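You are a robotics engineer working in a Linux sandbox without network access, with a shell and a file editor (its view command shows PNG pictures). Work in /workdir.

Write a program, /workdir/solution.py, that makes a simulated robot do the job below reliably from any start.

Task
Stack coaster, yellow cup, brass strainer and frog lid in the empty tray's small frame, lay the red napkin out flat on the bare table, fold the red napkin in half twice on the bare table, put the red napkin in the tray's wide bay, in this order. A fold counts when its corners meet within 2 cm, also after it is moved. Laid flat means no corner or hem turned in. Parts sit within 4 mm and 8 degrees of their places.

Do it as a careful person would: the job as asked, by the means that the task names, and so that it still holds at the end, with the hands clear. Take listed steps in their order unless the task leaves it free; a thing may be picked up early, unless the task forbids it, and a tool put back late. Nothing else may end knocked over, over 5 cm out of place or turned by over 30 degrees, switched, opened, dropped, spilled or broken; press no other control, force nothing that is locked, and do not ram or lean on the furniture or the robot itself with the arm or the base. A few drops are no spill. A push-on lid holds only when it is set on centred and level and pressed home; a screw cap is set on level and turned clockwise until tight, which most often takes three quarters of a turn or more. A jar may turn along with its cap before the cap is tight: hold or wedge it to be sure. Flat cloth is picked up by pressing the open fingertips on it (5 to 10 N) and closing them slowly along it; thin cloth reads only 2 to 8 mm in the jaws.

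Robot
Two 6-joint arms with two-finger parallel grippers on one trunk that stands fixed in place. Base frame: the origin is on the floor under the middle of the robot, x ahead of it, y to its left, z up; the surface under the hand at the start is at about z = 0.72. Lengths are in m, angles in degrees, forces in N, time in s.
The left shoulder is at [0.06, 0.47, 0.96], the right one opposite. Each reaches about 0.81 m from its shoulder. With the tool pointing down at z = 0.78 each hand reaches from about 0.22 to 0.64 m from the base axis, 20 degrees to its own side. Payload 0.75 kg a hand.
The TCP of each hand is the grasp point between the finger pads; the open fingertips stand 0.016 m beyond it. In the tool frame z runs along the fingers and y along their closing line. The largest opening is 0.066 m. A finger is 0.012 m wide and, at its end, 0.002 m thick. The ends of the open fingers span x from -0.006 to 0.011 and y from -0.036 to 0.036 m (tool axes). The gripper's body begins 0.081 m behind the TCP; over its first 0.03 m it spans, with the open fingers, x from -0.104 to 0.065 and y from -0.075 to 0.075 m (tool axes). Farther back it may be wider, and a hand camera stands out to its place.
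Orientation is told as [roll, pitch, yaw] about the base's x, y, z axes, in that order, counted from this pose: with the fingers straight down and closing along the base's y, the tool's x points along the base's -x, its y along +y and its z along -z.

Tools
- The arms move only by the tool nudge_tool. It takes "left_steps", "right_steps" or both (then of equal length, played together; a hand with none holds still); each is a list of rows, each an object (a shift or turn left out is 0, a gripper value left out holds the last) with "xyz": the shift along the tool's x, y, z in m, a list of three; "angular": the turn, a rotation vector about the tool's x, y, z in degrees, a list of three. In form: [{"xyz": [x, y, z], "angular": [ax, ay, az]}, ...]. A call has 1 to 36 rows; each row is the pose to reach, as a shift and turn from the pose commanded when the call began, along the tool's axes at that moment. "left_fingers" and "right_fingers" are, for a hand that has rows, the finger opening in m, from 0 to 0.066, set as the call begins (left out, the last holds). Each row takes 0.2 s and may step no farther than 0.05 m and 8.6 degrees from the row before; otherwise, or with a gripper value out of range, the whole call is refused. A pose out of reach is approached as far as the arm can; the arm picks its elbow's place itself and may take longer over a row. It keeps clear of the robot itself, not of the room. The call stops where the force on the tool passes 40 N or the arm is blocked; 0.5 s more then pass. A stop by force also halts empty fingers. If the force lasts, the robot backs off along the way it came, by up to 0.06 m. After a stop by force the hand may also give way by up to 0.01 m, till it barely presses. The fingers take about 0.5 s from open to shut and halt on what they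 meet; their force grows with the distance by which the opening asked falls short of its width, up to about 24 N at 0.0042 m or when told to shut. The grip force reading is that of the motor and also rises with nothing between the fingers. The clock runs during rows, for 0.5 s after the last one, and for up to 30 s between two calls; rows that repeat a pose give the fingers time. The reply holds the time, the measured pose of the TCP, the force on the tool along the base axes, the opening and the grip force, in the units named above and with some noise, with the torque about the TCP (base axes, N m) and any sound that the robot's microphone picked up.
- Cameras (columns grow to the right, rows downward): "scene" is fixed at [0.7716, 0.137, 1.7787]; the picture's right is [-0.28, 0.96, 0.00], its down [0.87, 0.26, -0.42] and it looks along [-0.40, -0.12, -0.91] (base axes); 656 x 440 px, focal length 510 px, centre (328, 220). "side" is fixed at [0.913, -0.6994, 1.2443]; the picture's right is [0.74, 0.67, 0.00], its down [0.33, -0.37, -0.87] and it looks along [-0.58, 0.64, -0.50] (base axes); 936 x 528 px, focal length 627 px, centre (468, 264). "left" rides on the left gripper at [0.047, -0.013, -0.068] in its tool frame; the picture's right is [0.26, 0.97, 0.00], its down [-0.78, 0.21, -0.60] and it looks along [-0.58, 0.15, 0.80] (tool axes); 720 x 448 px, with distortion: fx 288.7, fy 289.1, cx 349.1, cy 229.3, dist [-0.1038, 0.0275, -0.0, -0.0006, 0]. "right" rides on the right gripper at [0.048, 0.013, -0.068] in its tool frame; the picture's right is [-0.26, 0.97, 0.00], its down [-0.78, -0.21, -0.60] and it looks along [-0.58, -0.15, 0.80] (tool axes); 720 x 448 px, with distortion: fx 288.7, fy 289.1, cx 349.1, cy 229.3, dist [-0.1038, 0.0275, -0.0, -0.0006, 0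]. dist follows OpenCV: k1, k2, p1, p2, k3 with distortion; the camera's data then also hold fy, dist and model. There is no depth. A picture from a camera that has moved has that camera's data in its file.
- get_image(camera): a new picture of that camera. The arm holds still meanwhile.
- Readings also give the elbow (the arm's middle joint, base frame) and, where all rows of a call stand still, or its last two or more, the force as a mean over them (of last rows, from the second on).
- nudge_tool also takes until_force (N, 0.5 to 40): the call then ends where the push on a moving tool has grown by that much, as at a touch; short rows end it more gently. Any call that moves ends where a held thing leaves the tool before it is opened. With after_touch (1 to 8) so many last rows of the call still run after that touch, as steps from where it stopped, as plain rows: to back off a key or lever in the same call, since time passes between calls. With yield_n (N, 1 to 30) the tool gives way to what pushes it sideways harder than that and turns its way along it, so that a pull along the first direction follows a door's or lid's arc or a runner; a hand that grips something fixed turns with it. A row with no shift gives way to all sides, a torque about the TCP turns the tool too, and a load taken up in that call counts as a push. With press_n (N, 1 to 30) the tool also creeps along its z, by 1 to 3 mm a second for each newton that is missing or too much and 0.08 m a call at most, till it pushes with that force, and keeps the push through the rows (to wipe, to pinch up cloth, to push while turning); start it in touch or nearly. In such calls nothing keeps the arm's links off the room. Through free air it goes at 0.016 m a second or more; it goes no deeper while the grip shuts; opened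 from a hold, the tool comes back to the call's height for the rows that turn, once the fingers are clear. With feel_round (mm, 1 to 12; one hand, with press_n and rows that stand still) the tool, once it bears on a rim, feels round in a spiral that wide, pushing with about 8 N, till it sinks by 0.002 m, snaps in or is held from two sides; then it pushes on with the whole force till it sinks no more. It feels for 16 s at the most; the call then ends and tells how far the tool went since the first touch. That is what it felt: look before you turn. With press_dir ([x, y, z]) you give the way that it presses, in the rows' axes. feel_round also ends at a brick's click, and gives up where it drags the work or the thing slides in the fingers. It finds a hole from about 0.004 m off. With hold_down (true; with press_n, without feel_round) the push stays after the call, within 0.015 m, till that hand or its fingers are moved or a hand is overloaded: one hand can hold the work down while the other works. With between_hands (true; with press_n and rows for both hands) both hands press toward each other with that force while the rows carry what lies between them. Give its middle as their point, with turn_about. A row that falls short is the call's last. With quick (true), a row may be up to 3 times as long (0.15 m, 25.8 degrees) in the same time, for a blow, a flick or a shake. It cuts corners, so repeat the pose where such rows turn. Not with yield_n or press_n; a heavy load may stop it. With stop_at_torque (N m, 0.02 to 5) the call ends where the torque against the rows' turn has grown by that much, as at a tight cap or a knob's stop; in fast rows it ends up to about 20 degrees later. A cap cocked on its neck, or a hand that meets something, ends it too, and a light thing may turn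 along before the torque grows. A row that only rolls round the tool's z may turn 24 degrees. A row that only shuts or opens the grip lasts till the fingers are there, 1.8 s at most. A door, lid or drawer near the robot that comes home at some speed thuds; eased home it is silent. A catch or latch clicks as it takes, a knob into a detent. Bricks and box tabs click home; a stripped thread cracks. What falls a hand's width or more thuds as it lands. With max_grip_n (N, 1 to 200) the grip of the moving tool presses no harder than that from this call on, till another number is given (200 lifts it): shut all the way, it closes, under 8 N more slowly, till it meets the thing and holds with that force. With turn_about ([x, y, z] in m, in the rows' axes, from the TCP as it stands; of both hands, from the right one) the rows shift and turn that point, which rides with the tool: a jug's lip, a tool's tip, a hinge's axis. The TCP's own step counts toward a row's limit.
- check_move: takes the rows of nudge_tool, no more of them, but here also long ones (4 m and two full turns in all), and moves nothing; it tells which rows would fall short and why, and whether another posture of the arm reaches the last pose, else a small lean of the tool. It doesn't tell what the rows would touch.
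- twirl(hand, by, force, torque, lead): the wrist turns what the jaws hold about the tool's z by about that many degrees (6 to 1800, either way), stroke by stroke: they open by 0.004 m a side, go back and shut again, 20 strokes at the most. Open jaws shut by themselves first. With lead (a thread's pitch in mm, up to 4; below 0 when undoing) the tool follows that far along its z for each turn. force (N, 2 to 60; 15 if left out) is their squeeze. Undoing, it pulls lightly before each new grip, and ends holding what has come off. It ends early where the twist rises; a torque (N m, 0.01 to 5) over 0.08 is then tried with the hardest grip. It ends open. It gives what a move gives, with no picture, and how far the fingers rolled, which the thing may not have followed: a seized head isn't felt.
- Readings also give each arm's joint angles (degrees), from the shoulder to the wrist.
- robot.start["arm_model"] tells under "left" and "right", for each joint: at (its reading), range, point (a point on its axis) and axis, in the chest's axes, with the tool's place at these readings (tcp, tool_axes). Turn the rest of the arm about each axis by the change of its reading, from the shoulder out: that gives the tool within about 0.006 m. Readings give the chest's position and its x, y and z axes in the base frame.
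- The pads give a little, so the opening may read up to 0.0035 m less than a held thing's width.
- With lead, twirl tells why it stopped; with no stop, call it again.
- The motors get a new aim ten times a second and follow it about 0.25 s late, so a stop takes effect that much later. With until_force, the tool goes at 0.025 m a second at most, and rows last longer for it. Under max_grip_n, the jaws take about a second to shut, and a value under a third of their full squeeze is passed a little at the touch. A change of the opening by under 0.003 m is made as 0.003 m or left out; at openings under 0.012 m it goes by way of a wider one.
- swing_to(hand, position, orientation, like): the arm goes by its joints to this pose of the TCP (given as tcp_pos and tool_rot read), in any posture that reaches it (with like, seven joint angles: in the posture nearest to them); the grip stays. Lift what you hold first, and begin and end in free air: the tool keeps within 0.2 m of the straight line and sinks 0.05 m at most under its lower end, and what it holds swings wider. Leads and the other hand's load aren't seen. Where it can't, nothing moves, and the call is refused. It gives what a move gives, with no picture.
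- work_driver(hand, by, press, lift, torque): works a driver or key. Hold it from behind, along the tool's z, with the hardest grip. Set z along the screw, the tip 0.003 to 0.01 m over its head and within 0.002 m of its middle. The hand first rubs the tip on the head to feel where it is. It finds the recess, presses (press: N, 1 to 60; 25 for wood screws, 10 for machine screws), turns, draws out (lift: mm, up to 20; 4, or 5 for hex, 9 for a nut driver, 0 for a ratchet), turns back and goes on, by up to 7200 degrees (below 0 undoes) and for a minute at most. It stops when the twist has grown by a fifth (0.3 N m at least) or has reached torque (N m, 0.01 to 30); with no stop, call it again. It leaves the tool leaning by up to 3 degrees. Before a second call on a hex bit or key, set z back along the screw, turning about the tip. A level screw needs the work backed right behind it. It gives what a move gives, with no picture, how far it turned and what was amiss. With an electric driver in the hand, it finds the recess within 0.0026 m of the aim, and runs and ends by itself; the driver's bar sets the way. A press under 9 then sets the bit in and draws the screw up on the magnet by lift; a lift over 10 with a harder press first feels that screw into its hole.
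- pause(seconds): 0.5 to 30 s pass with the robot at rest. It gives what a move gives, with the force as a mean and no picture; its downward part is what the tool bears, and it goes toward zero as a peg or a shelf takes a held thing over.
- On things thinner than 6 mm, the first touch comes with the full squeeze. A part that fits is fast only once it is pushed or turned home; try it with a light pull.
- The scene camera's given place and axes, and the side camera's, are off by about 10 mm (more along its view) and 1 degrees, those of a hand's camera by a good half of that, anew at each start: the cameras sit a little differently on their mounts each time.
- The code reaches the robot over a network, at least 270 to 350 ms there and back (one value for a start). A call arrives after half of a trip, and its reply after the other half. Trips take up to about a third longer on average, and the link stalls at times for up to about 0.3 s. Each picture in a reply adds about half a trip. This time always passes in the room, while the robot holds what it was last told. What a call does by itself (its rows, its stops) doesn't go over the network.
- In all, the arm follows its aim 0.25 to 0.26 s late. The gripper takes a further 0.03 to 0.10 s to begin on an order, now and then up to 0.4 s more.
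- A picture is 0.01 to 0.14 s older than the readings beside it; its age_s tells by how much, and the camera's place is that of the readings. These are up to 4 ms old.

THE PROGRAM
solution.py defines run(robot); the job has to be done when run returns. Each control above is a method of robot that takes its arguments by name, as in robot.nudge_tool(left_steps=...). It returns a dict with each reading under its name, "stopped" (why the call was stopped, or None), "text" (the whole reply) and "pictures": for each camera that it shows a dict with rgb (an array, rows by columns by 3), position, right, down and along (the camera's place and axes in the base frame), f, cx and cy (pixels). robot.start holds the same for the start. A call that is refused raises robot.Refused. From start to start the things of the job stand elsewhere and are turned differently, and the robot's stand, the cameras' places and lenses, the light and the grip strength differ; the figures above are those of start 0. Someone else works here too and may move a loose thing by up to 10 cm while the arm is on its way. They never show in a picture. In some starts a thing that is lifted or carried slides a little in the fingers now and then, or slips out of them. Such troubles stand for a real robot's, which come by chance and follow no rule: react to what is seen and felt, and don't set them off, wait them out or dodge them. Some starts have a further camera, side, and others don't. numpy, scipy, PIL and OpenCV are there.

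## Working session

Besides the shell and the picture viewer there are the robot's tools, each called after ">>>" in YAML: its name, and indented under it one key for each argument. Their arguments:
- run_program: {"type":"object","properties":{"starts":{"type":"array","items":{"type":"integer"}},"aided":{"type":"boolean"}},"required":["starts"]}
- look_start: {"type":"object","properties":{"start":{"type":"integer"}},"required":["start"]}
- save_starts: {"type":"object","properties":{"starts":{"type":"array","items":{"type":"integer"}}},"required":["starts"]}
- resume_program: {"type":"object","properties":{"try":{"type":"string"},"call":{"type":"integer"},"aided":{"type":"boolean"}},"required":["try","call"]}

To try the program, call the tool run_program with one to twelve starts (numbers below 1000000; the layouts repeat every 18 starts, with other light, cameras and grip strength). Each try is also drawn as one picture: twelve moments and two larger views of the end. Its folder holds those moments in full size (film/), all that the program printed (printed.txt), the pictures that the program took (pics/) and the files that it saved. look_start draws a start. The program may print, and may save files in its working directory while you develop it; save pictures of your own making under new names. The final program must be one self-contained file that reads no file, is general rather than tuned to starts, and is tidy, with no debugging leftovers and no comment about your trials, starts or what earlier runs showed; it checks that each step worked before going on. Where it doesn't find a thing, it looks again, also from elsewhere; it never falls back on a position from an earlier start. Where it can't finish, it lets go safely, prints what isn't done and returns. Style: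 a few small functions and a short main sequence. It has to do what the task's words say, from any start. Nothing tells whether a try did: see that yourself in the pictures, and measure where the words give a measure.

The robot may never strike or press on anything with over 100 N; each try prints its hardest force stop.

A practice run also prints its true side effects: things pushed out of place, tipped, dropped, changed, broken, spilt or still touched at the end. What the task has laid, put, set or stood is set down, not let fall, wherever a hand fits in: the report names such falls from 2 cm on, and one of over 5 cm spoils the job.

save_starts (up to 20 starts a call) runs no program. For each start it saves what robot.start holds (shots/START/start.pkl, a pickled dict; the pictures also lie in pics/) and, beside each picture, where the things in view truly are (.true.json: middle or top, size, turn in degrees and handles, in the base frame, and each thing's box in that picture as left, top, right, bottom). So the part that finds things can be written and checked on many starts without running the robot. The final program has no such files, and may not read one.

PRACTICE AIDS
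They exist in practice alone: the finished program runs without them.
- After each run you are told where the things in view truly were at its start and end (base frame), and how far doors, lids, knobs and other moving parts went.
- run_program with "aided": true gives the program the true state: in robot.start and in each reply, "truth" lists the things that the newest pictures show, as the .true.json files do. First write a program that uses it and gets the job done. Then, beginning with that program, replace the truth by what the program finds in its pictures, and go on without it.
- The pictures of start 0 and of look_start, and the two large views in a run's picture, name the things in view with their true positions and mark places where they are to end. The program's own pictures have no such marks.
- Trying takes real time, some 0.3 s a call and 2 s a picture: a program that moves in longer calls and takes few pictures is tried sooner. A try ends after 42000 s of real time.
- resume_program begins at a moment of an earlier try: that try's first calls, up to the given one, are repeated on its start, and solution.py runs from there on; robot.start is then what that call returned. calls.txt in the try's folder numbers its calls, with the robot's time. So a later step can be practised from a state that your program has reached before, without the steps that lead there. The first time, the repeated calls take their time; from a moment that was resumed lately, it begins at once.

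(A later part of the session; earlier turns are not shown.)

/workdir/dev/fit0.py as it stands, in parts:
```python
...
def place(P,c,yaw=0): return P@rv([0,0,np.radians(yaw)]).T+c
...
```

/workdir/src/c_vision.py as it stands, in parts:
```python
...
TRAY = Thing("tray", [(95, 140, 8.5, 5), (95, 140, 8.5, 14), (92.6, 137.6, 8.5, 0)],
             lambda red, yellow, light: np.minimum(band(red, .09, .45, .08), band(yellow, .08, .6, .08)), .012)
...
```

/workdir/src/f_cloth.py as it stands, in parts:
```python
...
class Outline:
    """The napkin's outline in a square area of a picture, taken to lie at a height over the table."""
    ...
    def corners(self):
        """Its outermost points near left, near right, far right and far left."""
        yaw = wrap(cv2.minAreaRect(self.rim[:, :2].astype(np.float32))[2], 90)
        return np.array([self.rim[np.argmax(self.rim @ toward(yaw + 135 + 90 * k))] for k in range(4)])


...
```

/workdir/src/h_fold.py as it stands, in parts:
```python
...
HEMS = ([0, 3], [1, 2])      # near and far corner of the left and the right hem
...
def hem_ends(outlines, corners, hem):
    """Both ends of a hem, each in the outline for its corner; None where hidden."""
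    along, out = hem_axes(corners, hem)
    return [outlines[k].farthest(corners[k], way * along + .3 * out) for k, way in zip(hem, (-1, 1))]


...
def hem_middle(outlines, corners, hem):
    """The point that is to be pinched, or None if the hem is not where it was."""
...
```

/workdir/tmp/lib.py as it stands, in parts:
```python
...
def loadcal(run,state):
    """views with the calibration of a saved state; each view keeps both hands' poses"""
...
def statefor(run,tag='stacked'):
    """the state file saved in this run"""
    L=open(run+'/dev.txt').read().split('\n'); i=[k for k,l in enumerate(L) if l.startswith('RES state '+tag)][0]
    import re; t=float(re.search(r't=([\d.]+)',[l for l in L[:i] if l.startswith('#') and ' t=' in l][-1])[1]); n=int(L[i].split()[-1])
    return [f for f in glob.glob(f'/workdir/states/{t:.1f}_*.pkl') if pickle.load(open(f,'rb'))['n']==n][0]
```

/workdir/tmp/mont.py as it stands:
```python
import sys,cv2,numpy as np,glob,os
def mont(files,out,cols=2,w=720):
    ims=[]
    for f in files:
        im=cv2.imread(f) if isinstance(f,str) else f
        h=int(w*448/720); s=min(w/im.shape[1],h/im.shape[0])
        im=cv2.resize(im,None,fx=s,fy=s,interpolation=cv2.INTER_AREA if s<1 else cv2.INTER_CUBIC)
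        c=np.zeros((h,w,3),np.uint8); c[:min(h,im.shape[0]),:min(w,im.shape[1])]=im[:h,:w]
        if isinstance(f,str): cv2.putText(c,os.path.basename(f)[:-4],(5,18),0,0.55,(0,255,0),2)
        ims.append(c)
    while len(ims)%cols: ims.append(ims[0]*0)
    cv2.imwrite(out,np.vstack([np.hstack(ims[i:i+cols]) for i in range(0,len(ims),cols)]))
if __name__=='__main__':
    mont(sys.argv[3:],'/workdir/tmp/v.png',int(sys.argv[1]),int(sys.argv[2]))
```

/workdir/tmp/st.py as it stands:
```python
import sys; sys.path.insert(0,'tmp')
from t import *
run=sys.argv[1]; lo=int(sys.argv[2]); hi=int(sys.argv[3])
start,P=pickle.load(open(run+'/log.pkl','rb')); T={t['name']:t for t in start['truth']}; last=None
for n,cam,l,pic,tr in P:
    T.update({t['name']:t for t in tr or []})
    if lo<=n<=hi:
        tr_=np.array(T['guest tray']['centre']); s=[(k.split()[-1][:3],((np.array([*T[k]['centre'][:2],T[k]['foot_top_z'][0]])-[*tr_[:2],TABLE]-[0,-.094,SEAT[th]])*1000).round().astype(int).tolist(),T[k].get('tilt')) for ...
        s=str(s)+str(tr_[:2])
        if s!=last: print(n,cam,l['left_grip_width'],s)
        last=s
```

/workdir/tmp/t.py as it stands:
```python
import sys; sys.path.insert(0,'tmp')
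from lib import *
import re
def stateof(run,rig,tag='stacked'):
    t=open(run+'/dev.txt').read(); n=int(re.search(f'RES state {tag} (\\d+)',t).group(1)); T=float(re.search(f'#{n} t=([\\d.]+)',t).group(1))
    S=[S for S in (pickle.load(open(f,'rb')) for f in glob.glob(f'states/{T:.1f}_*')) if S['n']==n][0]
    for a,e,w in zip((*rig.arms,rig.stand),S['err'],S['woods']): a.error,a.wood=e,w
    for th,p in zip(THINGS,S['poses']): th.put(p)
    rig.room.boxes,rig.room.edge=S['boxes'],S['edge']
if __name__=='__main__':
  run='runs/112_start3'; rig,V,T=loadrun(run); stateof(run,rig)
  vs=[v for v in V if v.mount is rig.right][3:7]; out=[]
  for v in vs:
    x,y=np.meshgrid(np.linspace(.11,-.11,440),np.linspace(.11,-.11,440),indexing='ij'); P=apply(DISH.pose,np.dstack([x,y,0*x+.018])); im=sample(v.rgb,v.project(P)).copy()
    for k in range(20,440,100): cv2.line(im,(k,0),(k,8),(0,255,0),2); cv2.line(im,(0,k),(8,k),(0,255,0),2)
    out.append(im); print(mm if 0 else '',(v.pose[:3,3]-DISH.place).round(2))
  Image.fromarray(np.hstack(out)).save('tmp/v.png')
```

```bash
cd /workdir; cat dev/log3.py dev/x44.py dev/var.py; grep ^RES runs/214_start132/dev.txt | cut -c5-220;  grep ^RES runs/214_start134/dev.txt | cut -c5-220
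```

```text
def h_draw(r,rig,heap,site): c=tc(); log('RES heap',mm(c-site),tn())
wrapfn('draw_out',h_draw)
def rectof(o):
    (_,wh,a)=cv2.minAreaRect(o.rim[:,:2].astype(np.float32)); c=o.corners(); return mm(sorted(wh)),round(wrap(a,90)),round(o.area/wh[0]/wh[1],2),mm(norm(c-np.roll(c,1,0)))
_lo=look_over
def look_over(rig): HAS['view']=_lo(rig); return HAS['view']
def h_over(r,rig,h=None):
    HAS['ol']=r; log('RES  overview',round(r.area,4),*rectof(r),tn())
wrapfn('overview',h_over)
def h_close(r,rig,corners,w):
    c=tc(False); log('RES  close',r and [(a.side[0],nearest(c,t[0]),mm(t[0]-c[nearest(c,t[0])]),round(t[1])) for a,t in r.items()])
wrapfn('close_ups',h_close)
def h_sweep(r,rig,goals,w):
    c=tc(); c=c[HAS['o1']] if w>.06 else c
    log('RES  sweep',r,[(a.side[0],a.width,show(g),mm(a.tip-g[:3,3]),[mm((p-a.tip)@a.pose[:3,:3]) for p in c if norm(p-a.tip)<.05]) for a,g in goals.items()])
wrapfn('sweep',h_sweep)
def h_spread(r,rig,site,half): c=tc(); log('RES  spread',*sides(c),mm(c[:,2]-TABLE),tn(),half,[a.width for a in rig.arms])
wrapfn('spread',h_spread)
def h_trail(r,rig,site): log('RES  curled',r)
wrapfn('trails_curled',h_trail)
def sv(t,**X):
    save(HAS['rig'],t,o1=HAS.get('o1'),**X)
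    if P.get('stop')==t: raise Trouble('stop')
def h_lay(r,rig):
    r=HAS['ol'].corners(); c=tc(False); o=[nearest(c,p) for p in r]; HAS['o1']=[o[k] for k in (0,3,1,2)]; c=c[o]
    log('RES laid',o,mm(norm(c-np.roll(c,1,0))),mm(norm(c-np.roll(c,2,0))[:2]),mm(c[:,2]-TABLE),tn()); shot()
TOPS=[]
def top(view,mid,h=.003,r=.16):
    x,y=np.meshgrid(np.arange(r,-r,-r/150),np.arange(r,-r,-r/150),indexing='ij'); pts=np.dstack([x+mid[0],y+mid[1],0*x+TABLE+h])
    im=sample(view.rgb,view.project(pts)).copy(); TOPS.append(im); cv2.imwrite(f'top{len(TOPS):02d}.png',im[...,::-1])
def shot(): top(HAS['view'],HAS['ol'].middle)
def mtilt(a): return round(float(np.degrees(np.arcsin(a.pose[2,1]))),1)
def DBG(n,*a):
    rig=HAS['rig']
    if n=='before':
        goals,w=a; ax=unit(goals[rig.left][:3,1]*[1,1,0]); HAS['ax']=ax=ax*np.sign(ax[0]+ax[1]); c=HAS['c0']=tc(); L,R_=rig.arms; HAS['tl']={x:[mtilt(x)] for x in rig.arms}
        HAS['own']=own=(L,L,R_,R_) if abs(ax[0])>.7 else [max(rig.arms,key=lambda x:goals[x][0,3])]*4; log('RES  before',mm([(c[i]-goals[x][:3,3])@ax for i,x in zip(HAS['o1'],own)]))
    if n=='stage':
        for x in rig.arms: HAS['tl'][x].append(mtilt(x))
        log('RES   st',[mm((x.tip-g[:3,3])@g[:3,:2]) for x,g in a[0].items()])
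    if n=='land': log('RES   land',a[0].side[0],mm((a[0].tip-a[1][:3,3])@a[1][:3,:3]),mtilt(a[0]))
    if n=='drawn': log('RES  drawn',a[0].side[0],mm(a[1]))
    if n=='grips': log('RES  grips',a[0],mm([a[1],norm(a[2][0]-a[2][1])]))
    if n=='down': HAS['end']=a[0]; log('RES  down',a[0][:2].round(3),mm([norm(rig.left.tip-rig.right.tip)]),[show(x.pose) for x in rig.arms],[x.width for x in rig.arms])
def h_f1(r,rig):
    c=tc(); o=HAS['o1']; log('RES F1',r,'T-B left',mm(c[o[1]]-c[o[0]]),'right',mm(c[o[3]]-c[o[2]])); shot()
def h_pl(r,rig,goals,*_):
    c=tc(); ax=HAS['ax']; o=HAS['o1']; log('RES  tilts',*HAS['tl'].values())
    log('RES pinch',[round(a.width*1000,1) for a in rig.arms],'hand',mm([(a.tip-g[:3,3])@ax for a,g in goals.items()]),'moved',mm((c-HAS['c0'])[o]@ax),'now',mm([(c[i]-x.tip)@ax for i,x in zip(o,HAS['own'])]))
wrapfn('pinch_line',h_pl)
_DBG=DBG
def EU(end,p): return mm(np.asarray(p)@end.axes.T)
def O4(c): o=HAS['o1']; return c[[o[0],o[1],o[3],o[2]]]   # bottom to top in the packet
def held_idx(end): return slice(2,4) if end.side>0 else slice(0,4)
def pics(rig,*arms):
    if P.get('pics',1):
        for a in arms: SPY[0].get_image(camera=a.side)
def DBG(n,*a):
    rig=HAS['rig']; _DBG(n,*a)
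    if n=='end': end=a[0]; c=HAS['c0']=O4(tc()); log('RES end',end.side,mm(end.corner[:2]),round(end.yaw),EU(end,c-end.corner))
    if n=='closing': pics(rig,a[0])
    if n=='crease': log('RES  crease',EU(a[0],a[1]-a[0].corner)[:2])
    if n=='pinched': end,A=a; c=O4(tc()); log('RES  pinched',A.width,show(A.pose),EU(end,A.tip-end.corner),'moved',EU(end,(c-HAS['c0'])[held_idx(end)]))
    if n=='sight': end,s=a; c=O4(tc(False)); log('RES  sight',s is not None and (EU(end,s-end.corner)[:2],[EU(end,p-s) for p in c if norm(p-s)<.05]))
    if n=='slide': end,B=a; c=O4(tc()); log('RES  slide',show(B.pose),jj(B),EU(end,lowtip(B)-end.corner),EU(end,c[held_idx(end)]-end.corner)); pics(rig,B)
    if n=='far':
        far=a[0]; c=O4(tc()); o=far.corner; log('RES  far',mm(o[:2]),'c',EU(far,c-o),'tips',[EU(far,x.tip-o) for x in rig.arms],[show(x.pose) for x in rig.arms],[x.width for x in rig.arms])
    if n=='off': c=O4(tc()); o=at_height(c[:2].mean(0),0); log('RES  off',mm(o[:2]),mm(c-o),'tip',mm(a[0].tip-o))
    if n=='carry':
        c=O4(tc()); L=rig.left; log('RES  carry',a[0],L.width,show(L.pose),mm(L.tip-TRAY.place),[inhand(L,p) for p in c])
        if P.get('pics',1): SPY[0].get_image(camera='scene')
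    if n=='taken':
        end,r=a; B=rig.arms[::end.side][1]; c=O4(tc()); pics(rig,B); log('RES  taken',r,[x.width for x in rig.arms],[inhand(B,p) for p in c[2 if end.side>0 else 0:]],r and mm([*end.bite[:2],end.span,end.ear]))
    if n=='hem': c=tc(False); log('RES  hem',a[0] and [(nearest(c,t[0]),int(1000*norm(t[0]-c[nearest(c,t[0])]))) for t in a[0].values()],mm((c-lay_site(rig.room))[:,:2]))
def h_room(r,rig): log('RES room',fin(tc()),mm(tc(False).mean(0)-TRAY.place))
wrapfn('make_room',h_room)
def h_drag(r,rig,p,by): log('RES  tow',mm(p[:2]),mm(by[:2]),mm(tc()[:,:2]))
wrapfn('tow',h_drag)
def fin(c): c=O4(c); return f"3D {wide(c)} xy {wide(c*[1,1,0])} {mm(c-at_height(c.mean(0),0))}"
def h_f2(r,rig): log('RES F2',r,fin(tc())); shot()
def h_stow(r,rig):
    top(HAS['view'],apply(TRAY.pose,[0,.02,0]),.01); c=tc(); t=SPY[0].T['red napkin']; g=(TRAY.place-tfoot(TRAY))*[1,1,0]; bay=apply(TRAY.pose,[0,.044,0])
    b=(np.array(t['corners'])+g-bay)[:,:2]; log('RES STOW',fin(c),'box',mm(b.min(0)),mm(b.max(0)),tn())
def staged(name,hook,tag):
    wrapfn(name,hook); f=globals()[name]
    def g(rig,*a):
        r=f(rig,*a)
        sv(tag,args=a)
        return r
    globals()[name]=g
staged('lay_out',h_lay,'laid'); staged('fold_once',h_f1,'t1'); staged('fold_again',h_f2,'t2')
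def quad(c,r): c=c[[nearest(c,p) for p in r]]; return mm(norm(c-np.roll(c,1,0))),mm(norm(c-np.roll(c,2,0))[:2]),mm(c[:,2]-TABLE),tn()
_sm=smooth
def smooth(rig,r):
    log('RES  unsmooth',*quad(tc(False),r)); _sm(rig,r); log('RES  smoothed',*quad(tc(),r))
def run(robot):
    P.update(popq() if robot.start['t']>1 else variant(robot)); log('RES P',P)
    R,rig,tag,X=begin(robot,P.get('force')); HAS.update(rig=rig,o1=X.get('o1'))
    try:
        if tag is None:
            survey(rig)
            for p in PARTS: stack(rig,p)
            park(rig); rig.look(); log('RES final',[trel(p)[:2] for p in PARTS]); sv('stacked'); tag='stacked'
        if tag in('stacked','laid'): lay_out(rig); fold_once(rig); tag='t1'
        if tag=='t1':
            if not overview(rig).fills(.283,.143,.035): raise Trouble('F1')
            fold_again(rig)
            if not overview(rig).fills(.145,.14,.04): raise Trouble('F2')
        try: stow(rig)
        finally: look_over(rig); h_stow(0,rig)
    except Trouble as e: log('RES Trouble',e); tc()
    except Exception: log('RES Error',traceback.format_exc()[-600:])
    dump(R)
VAR=dict(lay=[8],pics=[0],tilt=[6],bl=[.025],br=[.017,.022],ws=[0,.016])
def variant(robot):
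    r=np.random.default_rng(int(robot.start['pictures']['scene']['rgb'].sum())); return {k:v[int(r.integers(len(v)))] for k,v in VAR.items()}
P {'lay': 8, 'pics': 0, 'tilt': 6, 'bl': 0.025, 'br': 0.022, 'ws': 0.016}
final [([0, 0, 0], 0), ([-1, 0, 0], 0), ([-1, 0, 0], 0), ([-1, -1, 1], 0)]
state stacked 137
 overview 0.0205 [155, 160] 6 0.83 [133, 147, 151, 134] (0.31, 0.766)
 overview 0.0201 [154, 157] 7 0.83 [129, 145, 147, 133] (0.31, 0.766)
heap [[51, 123, 5], [4, 48, 1], [119, -88, 1], [166, 80, 2]] (0.37, 0.758)
 overview 0.0258 [194, 208] 38 0.64 [190, 174, 223, 41] (0.37, 0.758)
 hem [(1, 3), (2, 4)] [[51, 121], [4, 46], [119, -90], [166, 78]]
 close [('l', 1, [0, 0, 2], 10), ('r', 2, [1, -2, 2], 91)]
 sweep True [('l', 0.0019, 'hd14 t10>14', [2, -5, 0], [[19, 1, -1]]), ('r', 0.0022, 'hd83 t10>83', [2, 1, -2], [[15, -1, -4]])]
 spread [265. 256. 247. 267.] [386. 344.] [6, 4, 10, 20] (0.83, 0.742) 0.121 [0.0015, 0.0022]
 curled True
 spread [266. 258. 248. 270.] [388. 347.] [5, 3, 7, 27] (0.87, 0.747) 0.121 [0.0015, 0.0022]
 overview 0.0657 [267, 276] 1 0.89 [266, 241, 247, 257] (0.9, 0.748)
 unsmooth [269, 252, 252, 271] [353, 383] [1, 1, 28, 5] (0.9, 0.748)
hookerr Traceback (most recent call last):
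 smoothed [271, 261, 262, 251] [380, 359] [1, 1, 11, 4] (0.87, 0.739)
 overview 0.064 [264, 272] 2 0.89 [266, 253, 259, 249] (0.87, 0.739)
 unsmooth [271, 261, 262, 251] [380, 359] [1, 1, 11, 4] (0.87, 0.739)
hookerr Traceback (most recent call last):
 smoothed [256, 270, 269, 249] [335, 401] [1, 1, 11, 2] (0.84, 0.74)
 overview 0.0618 [266, 298] 3 0.78 [252, 264, 265, 243] (0.84, 0.74)
 unsmooth [256, 270, 269, 249] [335, 401] [1, 1, 11, 2] (0.84, 0.74)
hookerr Traceback (most recent call last):
 smoothed [272, 271, 258, 258] [385, 363] [1, 1, 11, 2] (0.9, 0.734)
 overview 0.0655 [266, 279] 0 0.88 [270, 265, 255, 254] (0.9, 0.734)
laid [1, 2, 3, 0] [272, 271, 258, 258] [385, 363] [1, 1, 11, 2] (0.9, 0.734)
state laid 227
 overview 0.0655 [266, 279] 0 0.88 [270, 265, 255, 254] (0.9, 0.734)
 overview 0.0655 [266, 279] 0 0.88 [270, 265, 255, 254] (0.9, 0.734)
 overview 0.0655 [266, 279] 0 0.88 [270, 265, 255, 254] (0.9, 0.734)
F1 False T-B left [272, -9, 1] right [258, 3, 10]
state t1 252
 overview 0.0655 [266, 279] 0 0.88 [270, 265, 255, 254] (0.9, 0.734)
Trouble F1
P {'lay': 8, 'pics': 0, 'tilt': 6, 'bl': 0.025, 'br': 0.017, 'ws': 0}
final [([0, -1, 0], 0), ([1, -2, 0], 0), ([1, -3, 0], 0), ([0, -3, 1], 0)]
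state stacked 162
 overview 0.0197 [153, 160] -2 0.81 [127, 141, 138, 134] (0.31, 0.766)
 overview 0.0191 [150, 157] -2 0.81 [127, 139, 132, 133] (0.31, 0.766)
heap [[76, 100, 4], [-18, -48, 1], [189, -132, 1], [142, 90, 0]] (0.45, 0.756)
 overview 0.0318 [204, 220] -25 0.71 [109, 175, 218, 200] (0.45, 0.756)
 hem [(1, 6), (2, 3)] [[76, 99], [-18, -49], [189, -133], [142, 89]]
 close [('l', 1, [2, 1, 2], 17), ('r', 2, [2, 0, 2], 125)]
 sweep True [('l', 0.0019, 'hd19 t10>19', [-1, -2, -1], [[21, 1, -4]]), ('r', 0.0016, 'hd-232 t10>128', [2, 0, -2], [[10, 1, -2]])]
 spread [266. 260. 268. 272.] [386. 368.] [5, 2, 14, 6] (0.92, 0.74) 0.121 [0.0019, 0.001]
 curled False
 overview 0.0694 [272, 279] 2 0.91 [264, 257, 265, 266] (0.95, 0.733)
 unsmooth [269, 265, 271, 272] [374, 388] [1, 1, 6, 5] (0.95, 0.733)
hookerr Traceback (most recent call last):
 smoothed [274, 267, 260, 255] [384, 363] [1, 1, 5, 5] (0.89, 0.734)
 overview 0.065 [264, 273] 3 0.9 [270, 259, 254, 251] (0.89, 0.734)
laid [1, 2, 3, 0] [274, 267, 260, 255] [384, 363] [1, 1, 5, 5] (0.89, 0.734)
state laid 216
 overview 0.065 [264, 273] 3 0.9 [270, 257, 254, 251] (0.89, 0.734)
 overview 0.065 [264, 273] 3 0.9 [268, 259, 254, 251] (0.89, 0.734)
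 overview 0.065 [265, 272] 3 0.9 [268, 259, 254, 251] (0.89, 0.734)
F1 False T-B left [274, 0, 4] right [260, 11, 4]
state t1 241
 overview 0.065 [264, 273] 3 0.9 [270, 257, 254, 251] (0.89, 0.734)
Trouble F1
```

```bash
cd /workdir; cat tmp/m.py; ls runs/214_start134/pics | tail -20; ls runs/214_start132/pics | tail -18; sed -n 1,200p src/c_vision.py | head -130
```

```text
import sys,json,glob
from PIL import Image,ImageDraw
import numpy as np
# m.py RUNDIR cols name[@x,y,z[,halfpx]] ... : montage
d=glob.glob('runs/'+sys.argv[1]+'*')[0]+'/'; cols=int(sys.argv[2]); T=sys.argv[3:]; w=1400//cols; h=w*448//720; W=Image.new('RGB',(w*cols,h*((len(T)+cols-1)//cols))); at=None
for i,t in enumerate(T):
    n,*a=t.split('@'); f=(glob.glob(d+'pics/'+n+'_*.png') or glob.glob(d+n+'.png'))[0]; m=Image.open(f).convert('RGB')
    if a: at=eval(a[0])
    if at and ('side' in f or 'scene' in f):
        c=json.load(open(f[:-4]+'.json')); p=np.array(at[:3])-c['position']; u=c['cx']+c['f']*(p@c['right'])/(p@c['along']); v=c['cy']+c['f']*(p@c['down'])/(p@c['along']); r=(at[3] if len(at)>3 else .17)*c['f']/(p@c['along'])
        m=m.crop((int(u-r),int(v-r*.62),int(u+r),int(v+r*.62)))
    m=Image.fromarray(((np.asarray(m.resize((w,h),Image.LANCZOS))/255.)**.75*255).astype('uint8')); ImageDraw.Draw(m).text((3,3),n,fill=(0,255,0)); W.paste(m,(i%cols*w,i//cols*h))
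W.save('tmp/v.png')
266_left.json
266_left.png
267_right.json
267_right.png
269_scene.json
269_scene.png
271_left.json
271_left.png
272_right.json
272_right.png
274_left.json
274_left.png
275_right.json
275_right.png
276_side.json
276_side.png
279_scene.json
279_scene.png
280_side.json
280_side.png
278_right.json
278_right.png
280_scene.json
280_scene.png
282_left.json
282_left.png
283_right.json
283_right.png
285_left.json
285_left.png
286_right.json
286_right.png
287_side.json
287_side.png
290_scene.json
290_scene.png
291_side.json
291_side.png


# ---------------------------------------------------------------- pictures

class Stand:
    """The scene camera's mount: its shift and turn from the given place."""

    SPREAD = np.array([.015] * 3 + [.025] * 3)
    side = "scene"

    def __init__(self):
        self.error, self.wood = np.zeros(6), None


class View:
    """One picture, and the way between its pixels and the base frame."""

    def __init__(self, picture, mount, others=()):
        self.rgb, self.mount = np.asarray(picture["rgb"]), mount
        axes = np.array([picture["right"], picture["down"], picture["along"]]).T
        self.given = frame(Rotation.from_matrix(axes).as_matrix(), picture["position"])
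        self.lens = np.array([[picture["f"], 0, picture["cx"]],
                              [0, picture.get("fy", picture["f"]), picture["cy"]], [0, 0, 1.0]])
        self.warp = np.array(picture.get("dist", np.zeros(5)), float)
        self.clear = np.ones(self.rgb.shape[:2], np.float32)
        if isinstance(mount, Arm):
            self.joints, self.width = mount.joints, mount.width
            self.given = np.linalg.inv(mount.read) @ self.given
        self.known = None
        self.mask_arms(others)
        soft = cv2.GaussianBlur(self.rgb.astype(np.float32), (0, 0), 0.7)
        logs = np.log(soft + 8)
        self.warmth = (soft[..., 0] - soft[..., 2]) / (soft.sum(2) + 10)
        self.tints = np.dstack([logs[..., 0] - logs[..., 1], logs[..., 1] - logs[..., 2], np.log(soft.mean(2) + 8)])
        if mount.wood is None:
            tints, seen = self.from_above(grid([.36, -.4], [.7, .3], .005), wood=0)
            bright = tints[seen][tints[seen][:, 2] > np.percentile(tints[seen][:, 2], 40)]
            mount.wood = np.median(bright, 0)

    def poses(self):
        """The poses of the hand, if any, and of the camera, with the mount's errors as now known."""
        error = self.mount.error
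        if self.known is None or (self.known[0] != error).any():
            hand = self.mount.true_pose(self.joints, error) if isinstance(self.mount, Arm) else np.eye(4)
            self.known = error.copy(), hand, hand @ nudged(self.given, error[-6:])
        return self.known[1:]

    hand = property(lambda self: self.poses()[0])
    pose = property(lambda self: self.poses()[1])

    def shows(self, point, within=9.0):
        """Whether a point falls on the picture; for a hand's camera, also whether it is this near."""
        near = norm(point - self.pose[:3, 3]) < within or isinstance(self.mount, Stand)
        return near and bool(np.all(np.abs(self.project(point) / self.clear.shape[::-1] - 0.5) < 0.55))

    def mask_arms(self, others):
        """Marks the pixels that the camera's own fingers or the other arms may cover."""
        eye = self.pose[:3, 3]
        if isinstance(self.mount, Arm):
            for side in (-1, 1):
                outline = [(x, side * (self.width / 2 + y), -back) for back, x0, x1, y1 in FINGER
                           for x in (x0, x1) for y in (-.002, y1)]
                pixels = self.project(apply(self.hand, outline)).astype(np.int32)
                cv2.fillConvexPoly(self.clear, cv2.convexHull(pixels), 0)
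        for arm in others:
            for ball, radius in zip(*arm.outline()):
                if (ball - eye) @ self.pose[:3, 2] > 0.5 * norm(ball - eye):
                    size = self.lens[0, 0] * (radius + 0.003) / ((ball - eye) @ self.pose[:3, 2])
                    cv2.circle(self.clear, self.project(ball).astype(int).tolist(), int(size), 0, -1)

    def without(self, *things):
        """The same picture with these things masked."""
        view = copy.copy(self)
        view.clear = self.clear.copy()
        for thing in things:
            pixels = self.project(apply(thing.pose, thing.hull * [1.1, 1.1, 1])).astype(np.int32)
            cv2.fillConvexPoly(view.clear, cv2.convexHull(pixels), 0)
        return view

    def project(self, points):
        """Pixels of points; those far outside the field of view stay far outside."""
        seen = (np.asarray(points) - self.pose[:3, 3]) @ self.pose[:3, :3]
        depth = np.maximum(seen[..., 2], 1e-3)
        x, y = seen[..., 0] / depth, seen[..., 1] / depth
        k1, k2, p1, p2, k3 = self.warp
        r = np.minimum(x * x + y * y, 4)
        gain = 1 + r * (k1 + r * (k2 + r * k3))
        u = x * gain + 2 * p1 * x * y + p2 * (r + 2 * x * x)
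        v = y * gain + 2 * p2 * x * y + p1 * (r + 2 * y * y)
        return np.stack([u, v], -1) * self.lens[[0, 1], [0, 1]] + self.lens[:2, 2]

    def rays(self, pixels):
        pixels = np.asarray(pixels, float).reshape(-1, 1, 2)
        flat = cv2.undistortPointsIter(pixels, self.lens, self.warp, None, None, (3, 30, 1e-9))[:, 0]
        return unit(np.c_[flat, np.ones(len(flat))] @ self.pose[:3, :3].T)

    def ground(self, pixels, height=0.0):
        """Where the pixels' rays meet a level plane this high over the table."""
        rays, eye = self.rays(pixels), self.pose[:3, 3]
        return eye + rays * ((TABLE + height - eye[2]) / np.minimum(rays[:, 2], -1e-3))[:, None]

    def from_above(self, points, wood=None):
        """The tints at a grid of points, less those of the table's wood, and which points are in sight.

        Tints are the logs of red over green, of green over blue and of the brightness.
        """
        pixels = self.project(points)
        return sample(self.tints, pixels) - (self.mount.wood if wood is None else wood), sample(self.clear, pixels) > .99


# A finger's outline: distance from its tip, extent along the tool's x, thickness.
FINGER = ((-.002, -.008, .008, .004), (.02, -.011, .013, .014), (.045, -.018, .018, .03), (.07, -.024, .021, .035))


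def sample(image, pixels):
    pixels = np.clip(pixels, -9, 9999).astype(np.float32)
    return cv2.remap(image, pixels[..., 0], pixels[..., 1], cv2.INTER_LINEAR)


def grid(low, high, cell, height=0.0):
    x, y = np.meshgrid(np.arange(low[0], high[0], cell), np.arange(low[1], high[1], cell), indexing="ij")
    return np.dstack([x, y, np.full(x.shape, TABLE + height)])


def adjust(terms, unknowns, scale, rounds=3):
    """Robust least squares on the errors of the unknowns. A term is a function and what it depends on."""
    slots = [(holder, k) for holder in unknowns for k in np.flatnonzero(holder.SPREAD)]
    spread = np.array([holder.SPREAD[k] for holder, k in slots])
    for _ in range(rounds):
        normal, slope = np.eye(len(slots)), np.array([holder.error[k] for holder, k in slots]) / spread
```

```bash
cd /workdir; python3 tmp/m.py 214_start134 3 269@.45,0,.72,.3 271 272 274 275 276@.45,0,.72,.3; ls runs/214_start134/; cat tmp/lib.py; cat dev/st.py
```

```text
calls.txt
dev.txt
film
film.png
log.pkl
pics
printed.txt
solution.py
top01.png
top02.png
import sys; sys.path.insert(0,"/workdir/tmp")
import pickle,sys,json,glob,time
for f in sorted(glob.glob('/workdir/src/*.py')): exec(compile(open(f).read(),f,'exec'))
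np.set_printoptions(precision=3,suppress=True,linewidth=200)
def truth(n):
    T={}
    for f in glob.glob(f'/workdir/shots/{n}/pics/*.true.json'):
        for t in json.load(open(f))['things']: T[t['name']]=t
    if 'guest tray' not in T: b=T["tray's wide bay"]['top']; T['guest tray']=dict(centre=[b[0],b[1]-.044,.728],yaw=-90.,foot_top_z=[.72,.736])
    return T
def startof(n): return pickle.load(open(f'/workdir/shots/{n}/start.pkl','rb'))
def furnish_true(room,T):
    t=np.array(T['guest tray']['centre']); d=T['bamboo dish']
    room.put('tray',t,[.095,.14,.008]); room.put('stack',[t[0],t[1]-.0915,.775],[.026,.026,.055])
    room.put('dish',d['centre'],[.086,.086,.011],d['yaw']); room.put('crate',[t[0]+.115+.2,t[1]+.04+.2,.875],[.2,.2,.155])
NAMES={'guest tray':TRAY,'bamboo dish':DISH,'wooden coaster':COASTER,'yellow guest cup':CUP,'brass strainer':STRAINER,'frog lid':LID}
def tpose(t):
    return level([*t['centre'][:2],t['foot_top_z'][0] if 'foot_top_z' in t else TABLE],t['yaw']+90)
def draw(view,things,im=None,s=1):
    im=cv2.resize(view.rgb[...,::-1].copy(),None,fx=s,fy=s,interpolation=cv2.INTER_CUBIC) if im is None else im
    for th in things:
        p=view.project(apply(th.pose,th.hull))
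        if np.abs(p).max()<3000: cv2.polylines(im,[cv2.convexHull(((p+.5)*s*16-8).astype(np.int32))],True,(0,255,0),1,cv2.LINE_AA,4)
    return im
from mont import mont
from PIL import Image
class Fake:
    def __init__(s,start): s.start=start
def loadrun(run):
    start,P=pickle.load(open(run+'/log.pkl','rb')); rig=Rig(Fake(start)); V=[]; T={t['name']:t for t in start.get('truth',[])}
    F=sorted([f for f in glob.glob(run+'/pics/*.png') if '/000_' not in f],key=lambda f:int(f.split('/')[-1].split('_')[0]))[-len(P):]
    for (n,cam,last,pic,tr),f in zip(P,F):
        for a in rig.arms: a.note(last)
        T.update({t['name']:t for t in tr or []})
        m=rig.stand if cam=='scene' else getattr(rig,cam,None)
        if m is None: continue
        v=View({**pic,'rgb':np.array(Image.open(f).convert('RGB'))},m,[a for a in rig.arms if a is not m]); v.n=n; v.f=f; v.T=dict(T); V.append(v)
    return rig,V,T
def loadcal(run,state):
    """views with the calibration of a saved state; each view keeps both hands' poses"""
    S=pickle.load(open(state,'rb')); start,P=pickle.load(open(run+'/log.pkl','rb')); start=dict(start); start['arm_model']=S['model']; rig=Rig(Fake(start)); V=[]
    for a,e,w in zip((*rig.arms,rig.stand),S['err'],S['woods']): a.error,a.wood=e,w
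    for th,p in zip(THINGS,S['poses']): th.put(p)
    rig.room.boxes,rig.room.edge=S['boxes'],S['edge']; T={}
    F=sorted([f for f in glob.glob(run+'/pics/*.png') if '/000_' not in f],key=lambda f:int(f.split('/')[-1].split('_')[0]))[-len(P):]
    for (n,cam,last,pic,tr),f in zip(P,F):
        for a in rig.arms: a.note(last)
        T.update({t['name']:t for t in tr or []})
        m=rig.stand if cam=='scene' else getattr(rig,cam,None)
        if m is None: continue
        v=View({**pic,'rgb':np.array(Image.open(f).convert('RGB'))},m,[a for a in rig.arms if a is not m]); v.n=n; v.f=f; v.T=dict(T); v.hands=[(a.pose,a.width) for a in rig.arms]; V.append(v)
    return rig,V
def statefor(run,tag='stacked'):
    """the state file saved in this run"""
    L=open(run+'/dev.txt').read().split('\n'); i=[k for k,l in enumerate(L) if l.startswith('RES state '+tag)][0]
    import re; t=float(re.search(r't=([\d.]+)',[l for l in L[:i] if l.startswith('#') and ' t=' in l][-1])[1]); n=int(L[i].split()[-1])
    return [f for f in glob.glob(f'/workdir/states/{t:.1f}_*.pkl') if pickle.load(open(f,'rb'))['n']==n][0]
# ---- states and cloth logging
def skey(r): return f"/workdir/states/{r['t']:.1f}_{r['left_joint angles'][0]:.0f}_{r['right_joint angles'][1]:.0f}.pkl"
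def save(rig,tag,**extra):
    R=SPY[0]; rig.send({a:[{"xyz":[0,0,0]}] for a in rig.arms},None,{}); M=(*rig.arms,rig.stand)
    pickle.dump(dict(err=[a.error for a in M],poses=[th.pose for th in THINGS],boxes=rig.room.boxes,edge=rig.room.edge,woods=[a.wood for a in M],model=R.start['arm_model'],n=R.n,tag=tag,extra=extra,floor=[a.floor for a in rig.arms],play=[a.play for a in rig.arms],sent=[a.sent for a in rig.arms]),open(skey(R.last),'wb'))
    log('RES state',tag,R.n)
def begin(robot,force=None):
    R=Spy(robot); SPY.append(R)
    if R.start['t']<1: return R,Rig(R),None,{}
    import glob
    key=lambda f:np.array([float(x) for x in f.split('/')[-1][:-4].split('_')])
    fs=sorted(glob.glob('/workdir/states/*.pkl'),key=lambda f:np.abs(key(f)-key(skey(R.start))).sum())
    if force: fs=glob.glob(f'/workdir/states/{force}*.pkl')
    log('state file',fs[0],skey(R.start))
    S=pickle.load(open(fs[0],'rb')); R.start=dict(R.start); R.start['arm_model']=S['model']; rig=Rig(R); R.n=S['n']
    for a,e,w in zip((*rig.arms,rig.stand),S['err'],S['woods']): a.error,a.wood=e,w
    for th,p in zip(THINGS,S['poses']): th.put(p)
    for a,p,s in zip(rig.arms,S.get('play',[]),S.get('sent',[])):
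        if not force: a.play,a.sent=p,s
    for a,f in zip(rig.arms,S.get('floor',[])): a.floor=f
    rig.room.boxes,rig.room.edge=S['boxes'],S['edge']
    return R,rig,S['tag'],S['extra']
HAS={}
def tc(pic=True):
    """true corners in the model's frame"""
    R=SPY[0]
    if pic:
        if HAS.get('side',True):
            try: R.get_image(camera='side')
            except Exception: HAS['side']=False; R.n-=0
        if not HAS.get('side',True): R.get_image(camera='scene')
    if 'red napkin' not in R.T: return np.zeros((4,3))
    g=(TRAY.place-tfoot(TRAY))*[1,1,0]
    return np.array(R.T['red napkin']['own_corners'])+np.nan_to_num(g)
def tn(): t=SPY[0].T.get('red napkin',{}); return t.get('lies_open'),t.get('top_z')
def sloc(st,v): v=np.asarray(v); return mm([v@st.along,v@st.across,v[2]])
def nearest(c,p): return int(np.argmin(norm((c-p)[:,:2])))
def wide(c): return int(max(norm(a-b) for a in c for b in c)*1000)
TOPS=[]
def top(view,mid,h=.003,r=.16):
    x,y=np.meshgrid(np.arange(r,-r,-r/150),np.arange(r,-r,-r/150),indexing='ij'); pts=np.dstack([x+mid[0],y+mid[1],0*x+TABLE+h])
    im=sample(view.rgb,view.project(pts)).copy(); TOPS.append(im); cv2.imwrite(f'top{len(TOPS):02d}.png',im[...,::-1])
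```

View /workdir/tmp/v.png

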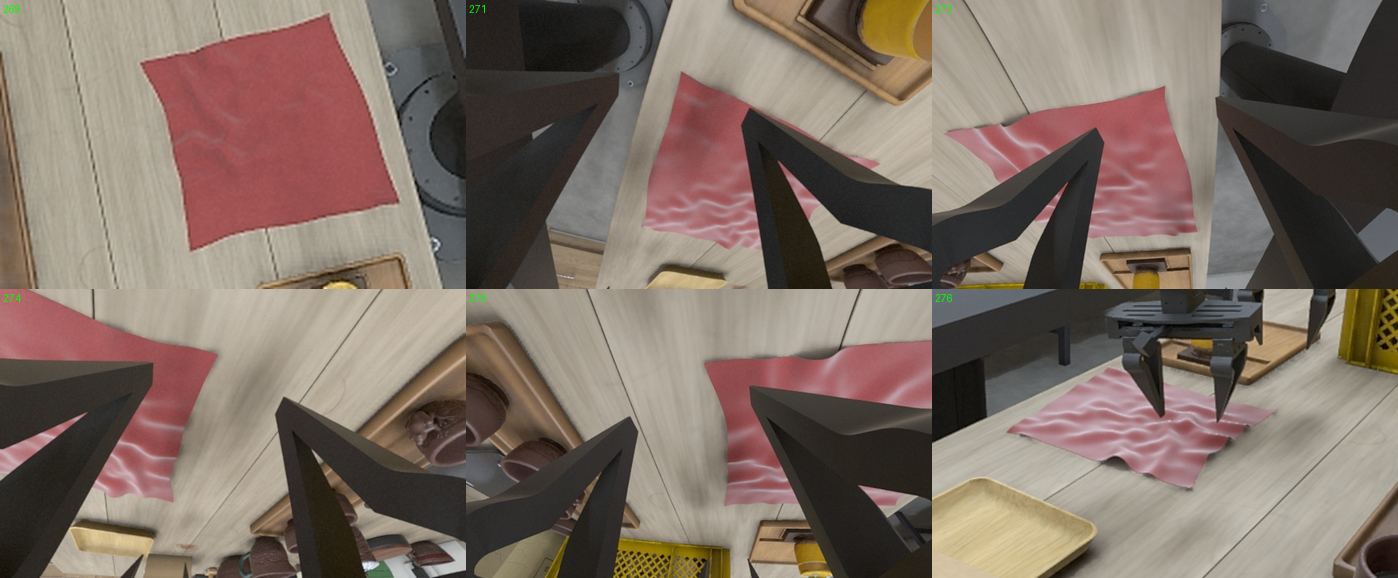

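```bash
cd /workdir/tmp; cat > p4.py <<'E'
from lib import *
run=glob.glob('/workdir/runs/'+sys.argv[1])[0]
rig,V=loadcal(run,statefor(run,'laid'))
i=[k for k,v in enumerate(V) if sys.argv[2]+'_scene' in v.f][0]
o=Outline(V[i],np.array([rig.room.edge + .2, TRAY.place[1] - .3]),.5); corners=o.corners()
outl={k:Outline(v,.6*corners[k]+.4*corners.mean(0),.14) for k,v in zip((0,1,3,2),V[i+1:i+5])}
for hem in HEMS: print(hem_ends(outl,corners,hem),hem_middle(outl,corners,hem))
print({k:round(o.area,4) for k,o in outl.items()})
E
python3 p4.py 214_start134 269; python3 p4.py 214_start132 280; cd ..; grep -n "def look_over" -A22 src/d_survey.py; grep -n "def park" -A16 src/*.py
```

```text
[array([0.278, 0.122, 0.723]), array([0.551, 0.125, 0.723])] None
[array([ 0.307, -0.142,  0.723]), array([ 0.566, -0.13 ,  0.723])] [ 0.435 -0.125  0.722]
{0: 0.02, 1: 0.0227, 3: 0.0123, 2: 0.0123}
[array([0.328, 0.143, 0.723]), array([0.601, 0.135, 0.723])] None
[array([ 0.35 , -0.128,  0.723]), array([ 0.608, -0.122,  0.723])] [ 0.478 -0.115  0.722]
{0: 0.0226, 1: 0.0224, 3: 0.0085, 2: 0.0074}
148:def look_over(rig):
149-    """A scene picture with the hands out of the way. Finds the tray and the dish again if they have moved."""
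150-    park(rig)
151-    view = rig.look()
152-    for thing in (TRAY, DISH):
153-        pose, score = thing.spot(view, thing.place - .12, thing.place + .12, cell=0.004)
154-        if score > 0.45 and norm(pose[:3, 3] - thing.place) > .015:
155-            thing.put(pose)
156-            thing.fit([view])
157-            mark(rig.room, thing)
158-    return view
src/d_survey.py:5:def park(rig, arms=None):
src/d_survey.py-6-    """Takes the hands up and out of the scene camera's way."""
src/d_survey.py-7-    goals = {arm: hand_pose([.16, .22 * side, .97], -70 * side) for arm, side in zip(rig.arms, (1, -1))
src/d_survey.py-8-             if arm in (arms or rig.arms) and norm(arm.tip - [.16, .22 * side, .97]) > 0.03}
src/d_survey.py-9-    if goals:
src/d_survey.py-10-        rig.travel(goals, grip=OPEN)
src/d_survey.py-11-
src/d_survey.py-12-
src/d_survey.py-13-def find_crate(view):
src/d_survey.py-14-    """The corner of the tall yellow crate that is nearest to the work, or None."""
src/d_survey.py-15-    red, yellow, light = np.moveaxis(view.tints - view.mount.wood, -1, 0)
src/d_survey.py-16-    labels, _ = ndimage.label(ndimage.binary_opening((yellow - 1.5 * red + light.clip(0) / 2 > .4) & (view.clear > 0)))
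src/d_survey.py-17-    sizes = np.bincount(labels[labels > 0], minlength=1)
src/d_survey.py-18-    if sizes.max() < 1200:
src/d_survey.py-19-        return None
src/d_survey.py-20-    pixels = np.argwhere(labels == sizes.argmax())[:, ::-1]
src/d_survey.py-21-    rim, foot = (np.percentile(view.ground(pixels, height), 0.2, axis=0) for height in (0.31, 0))
```

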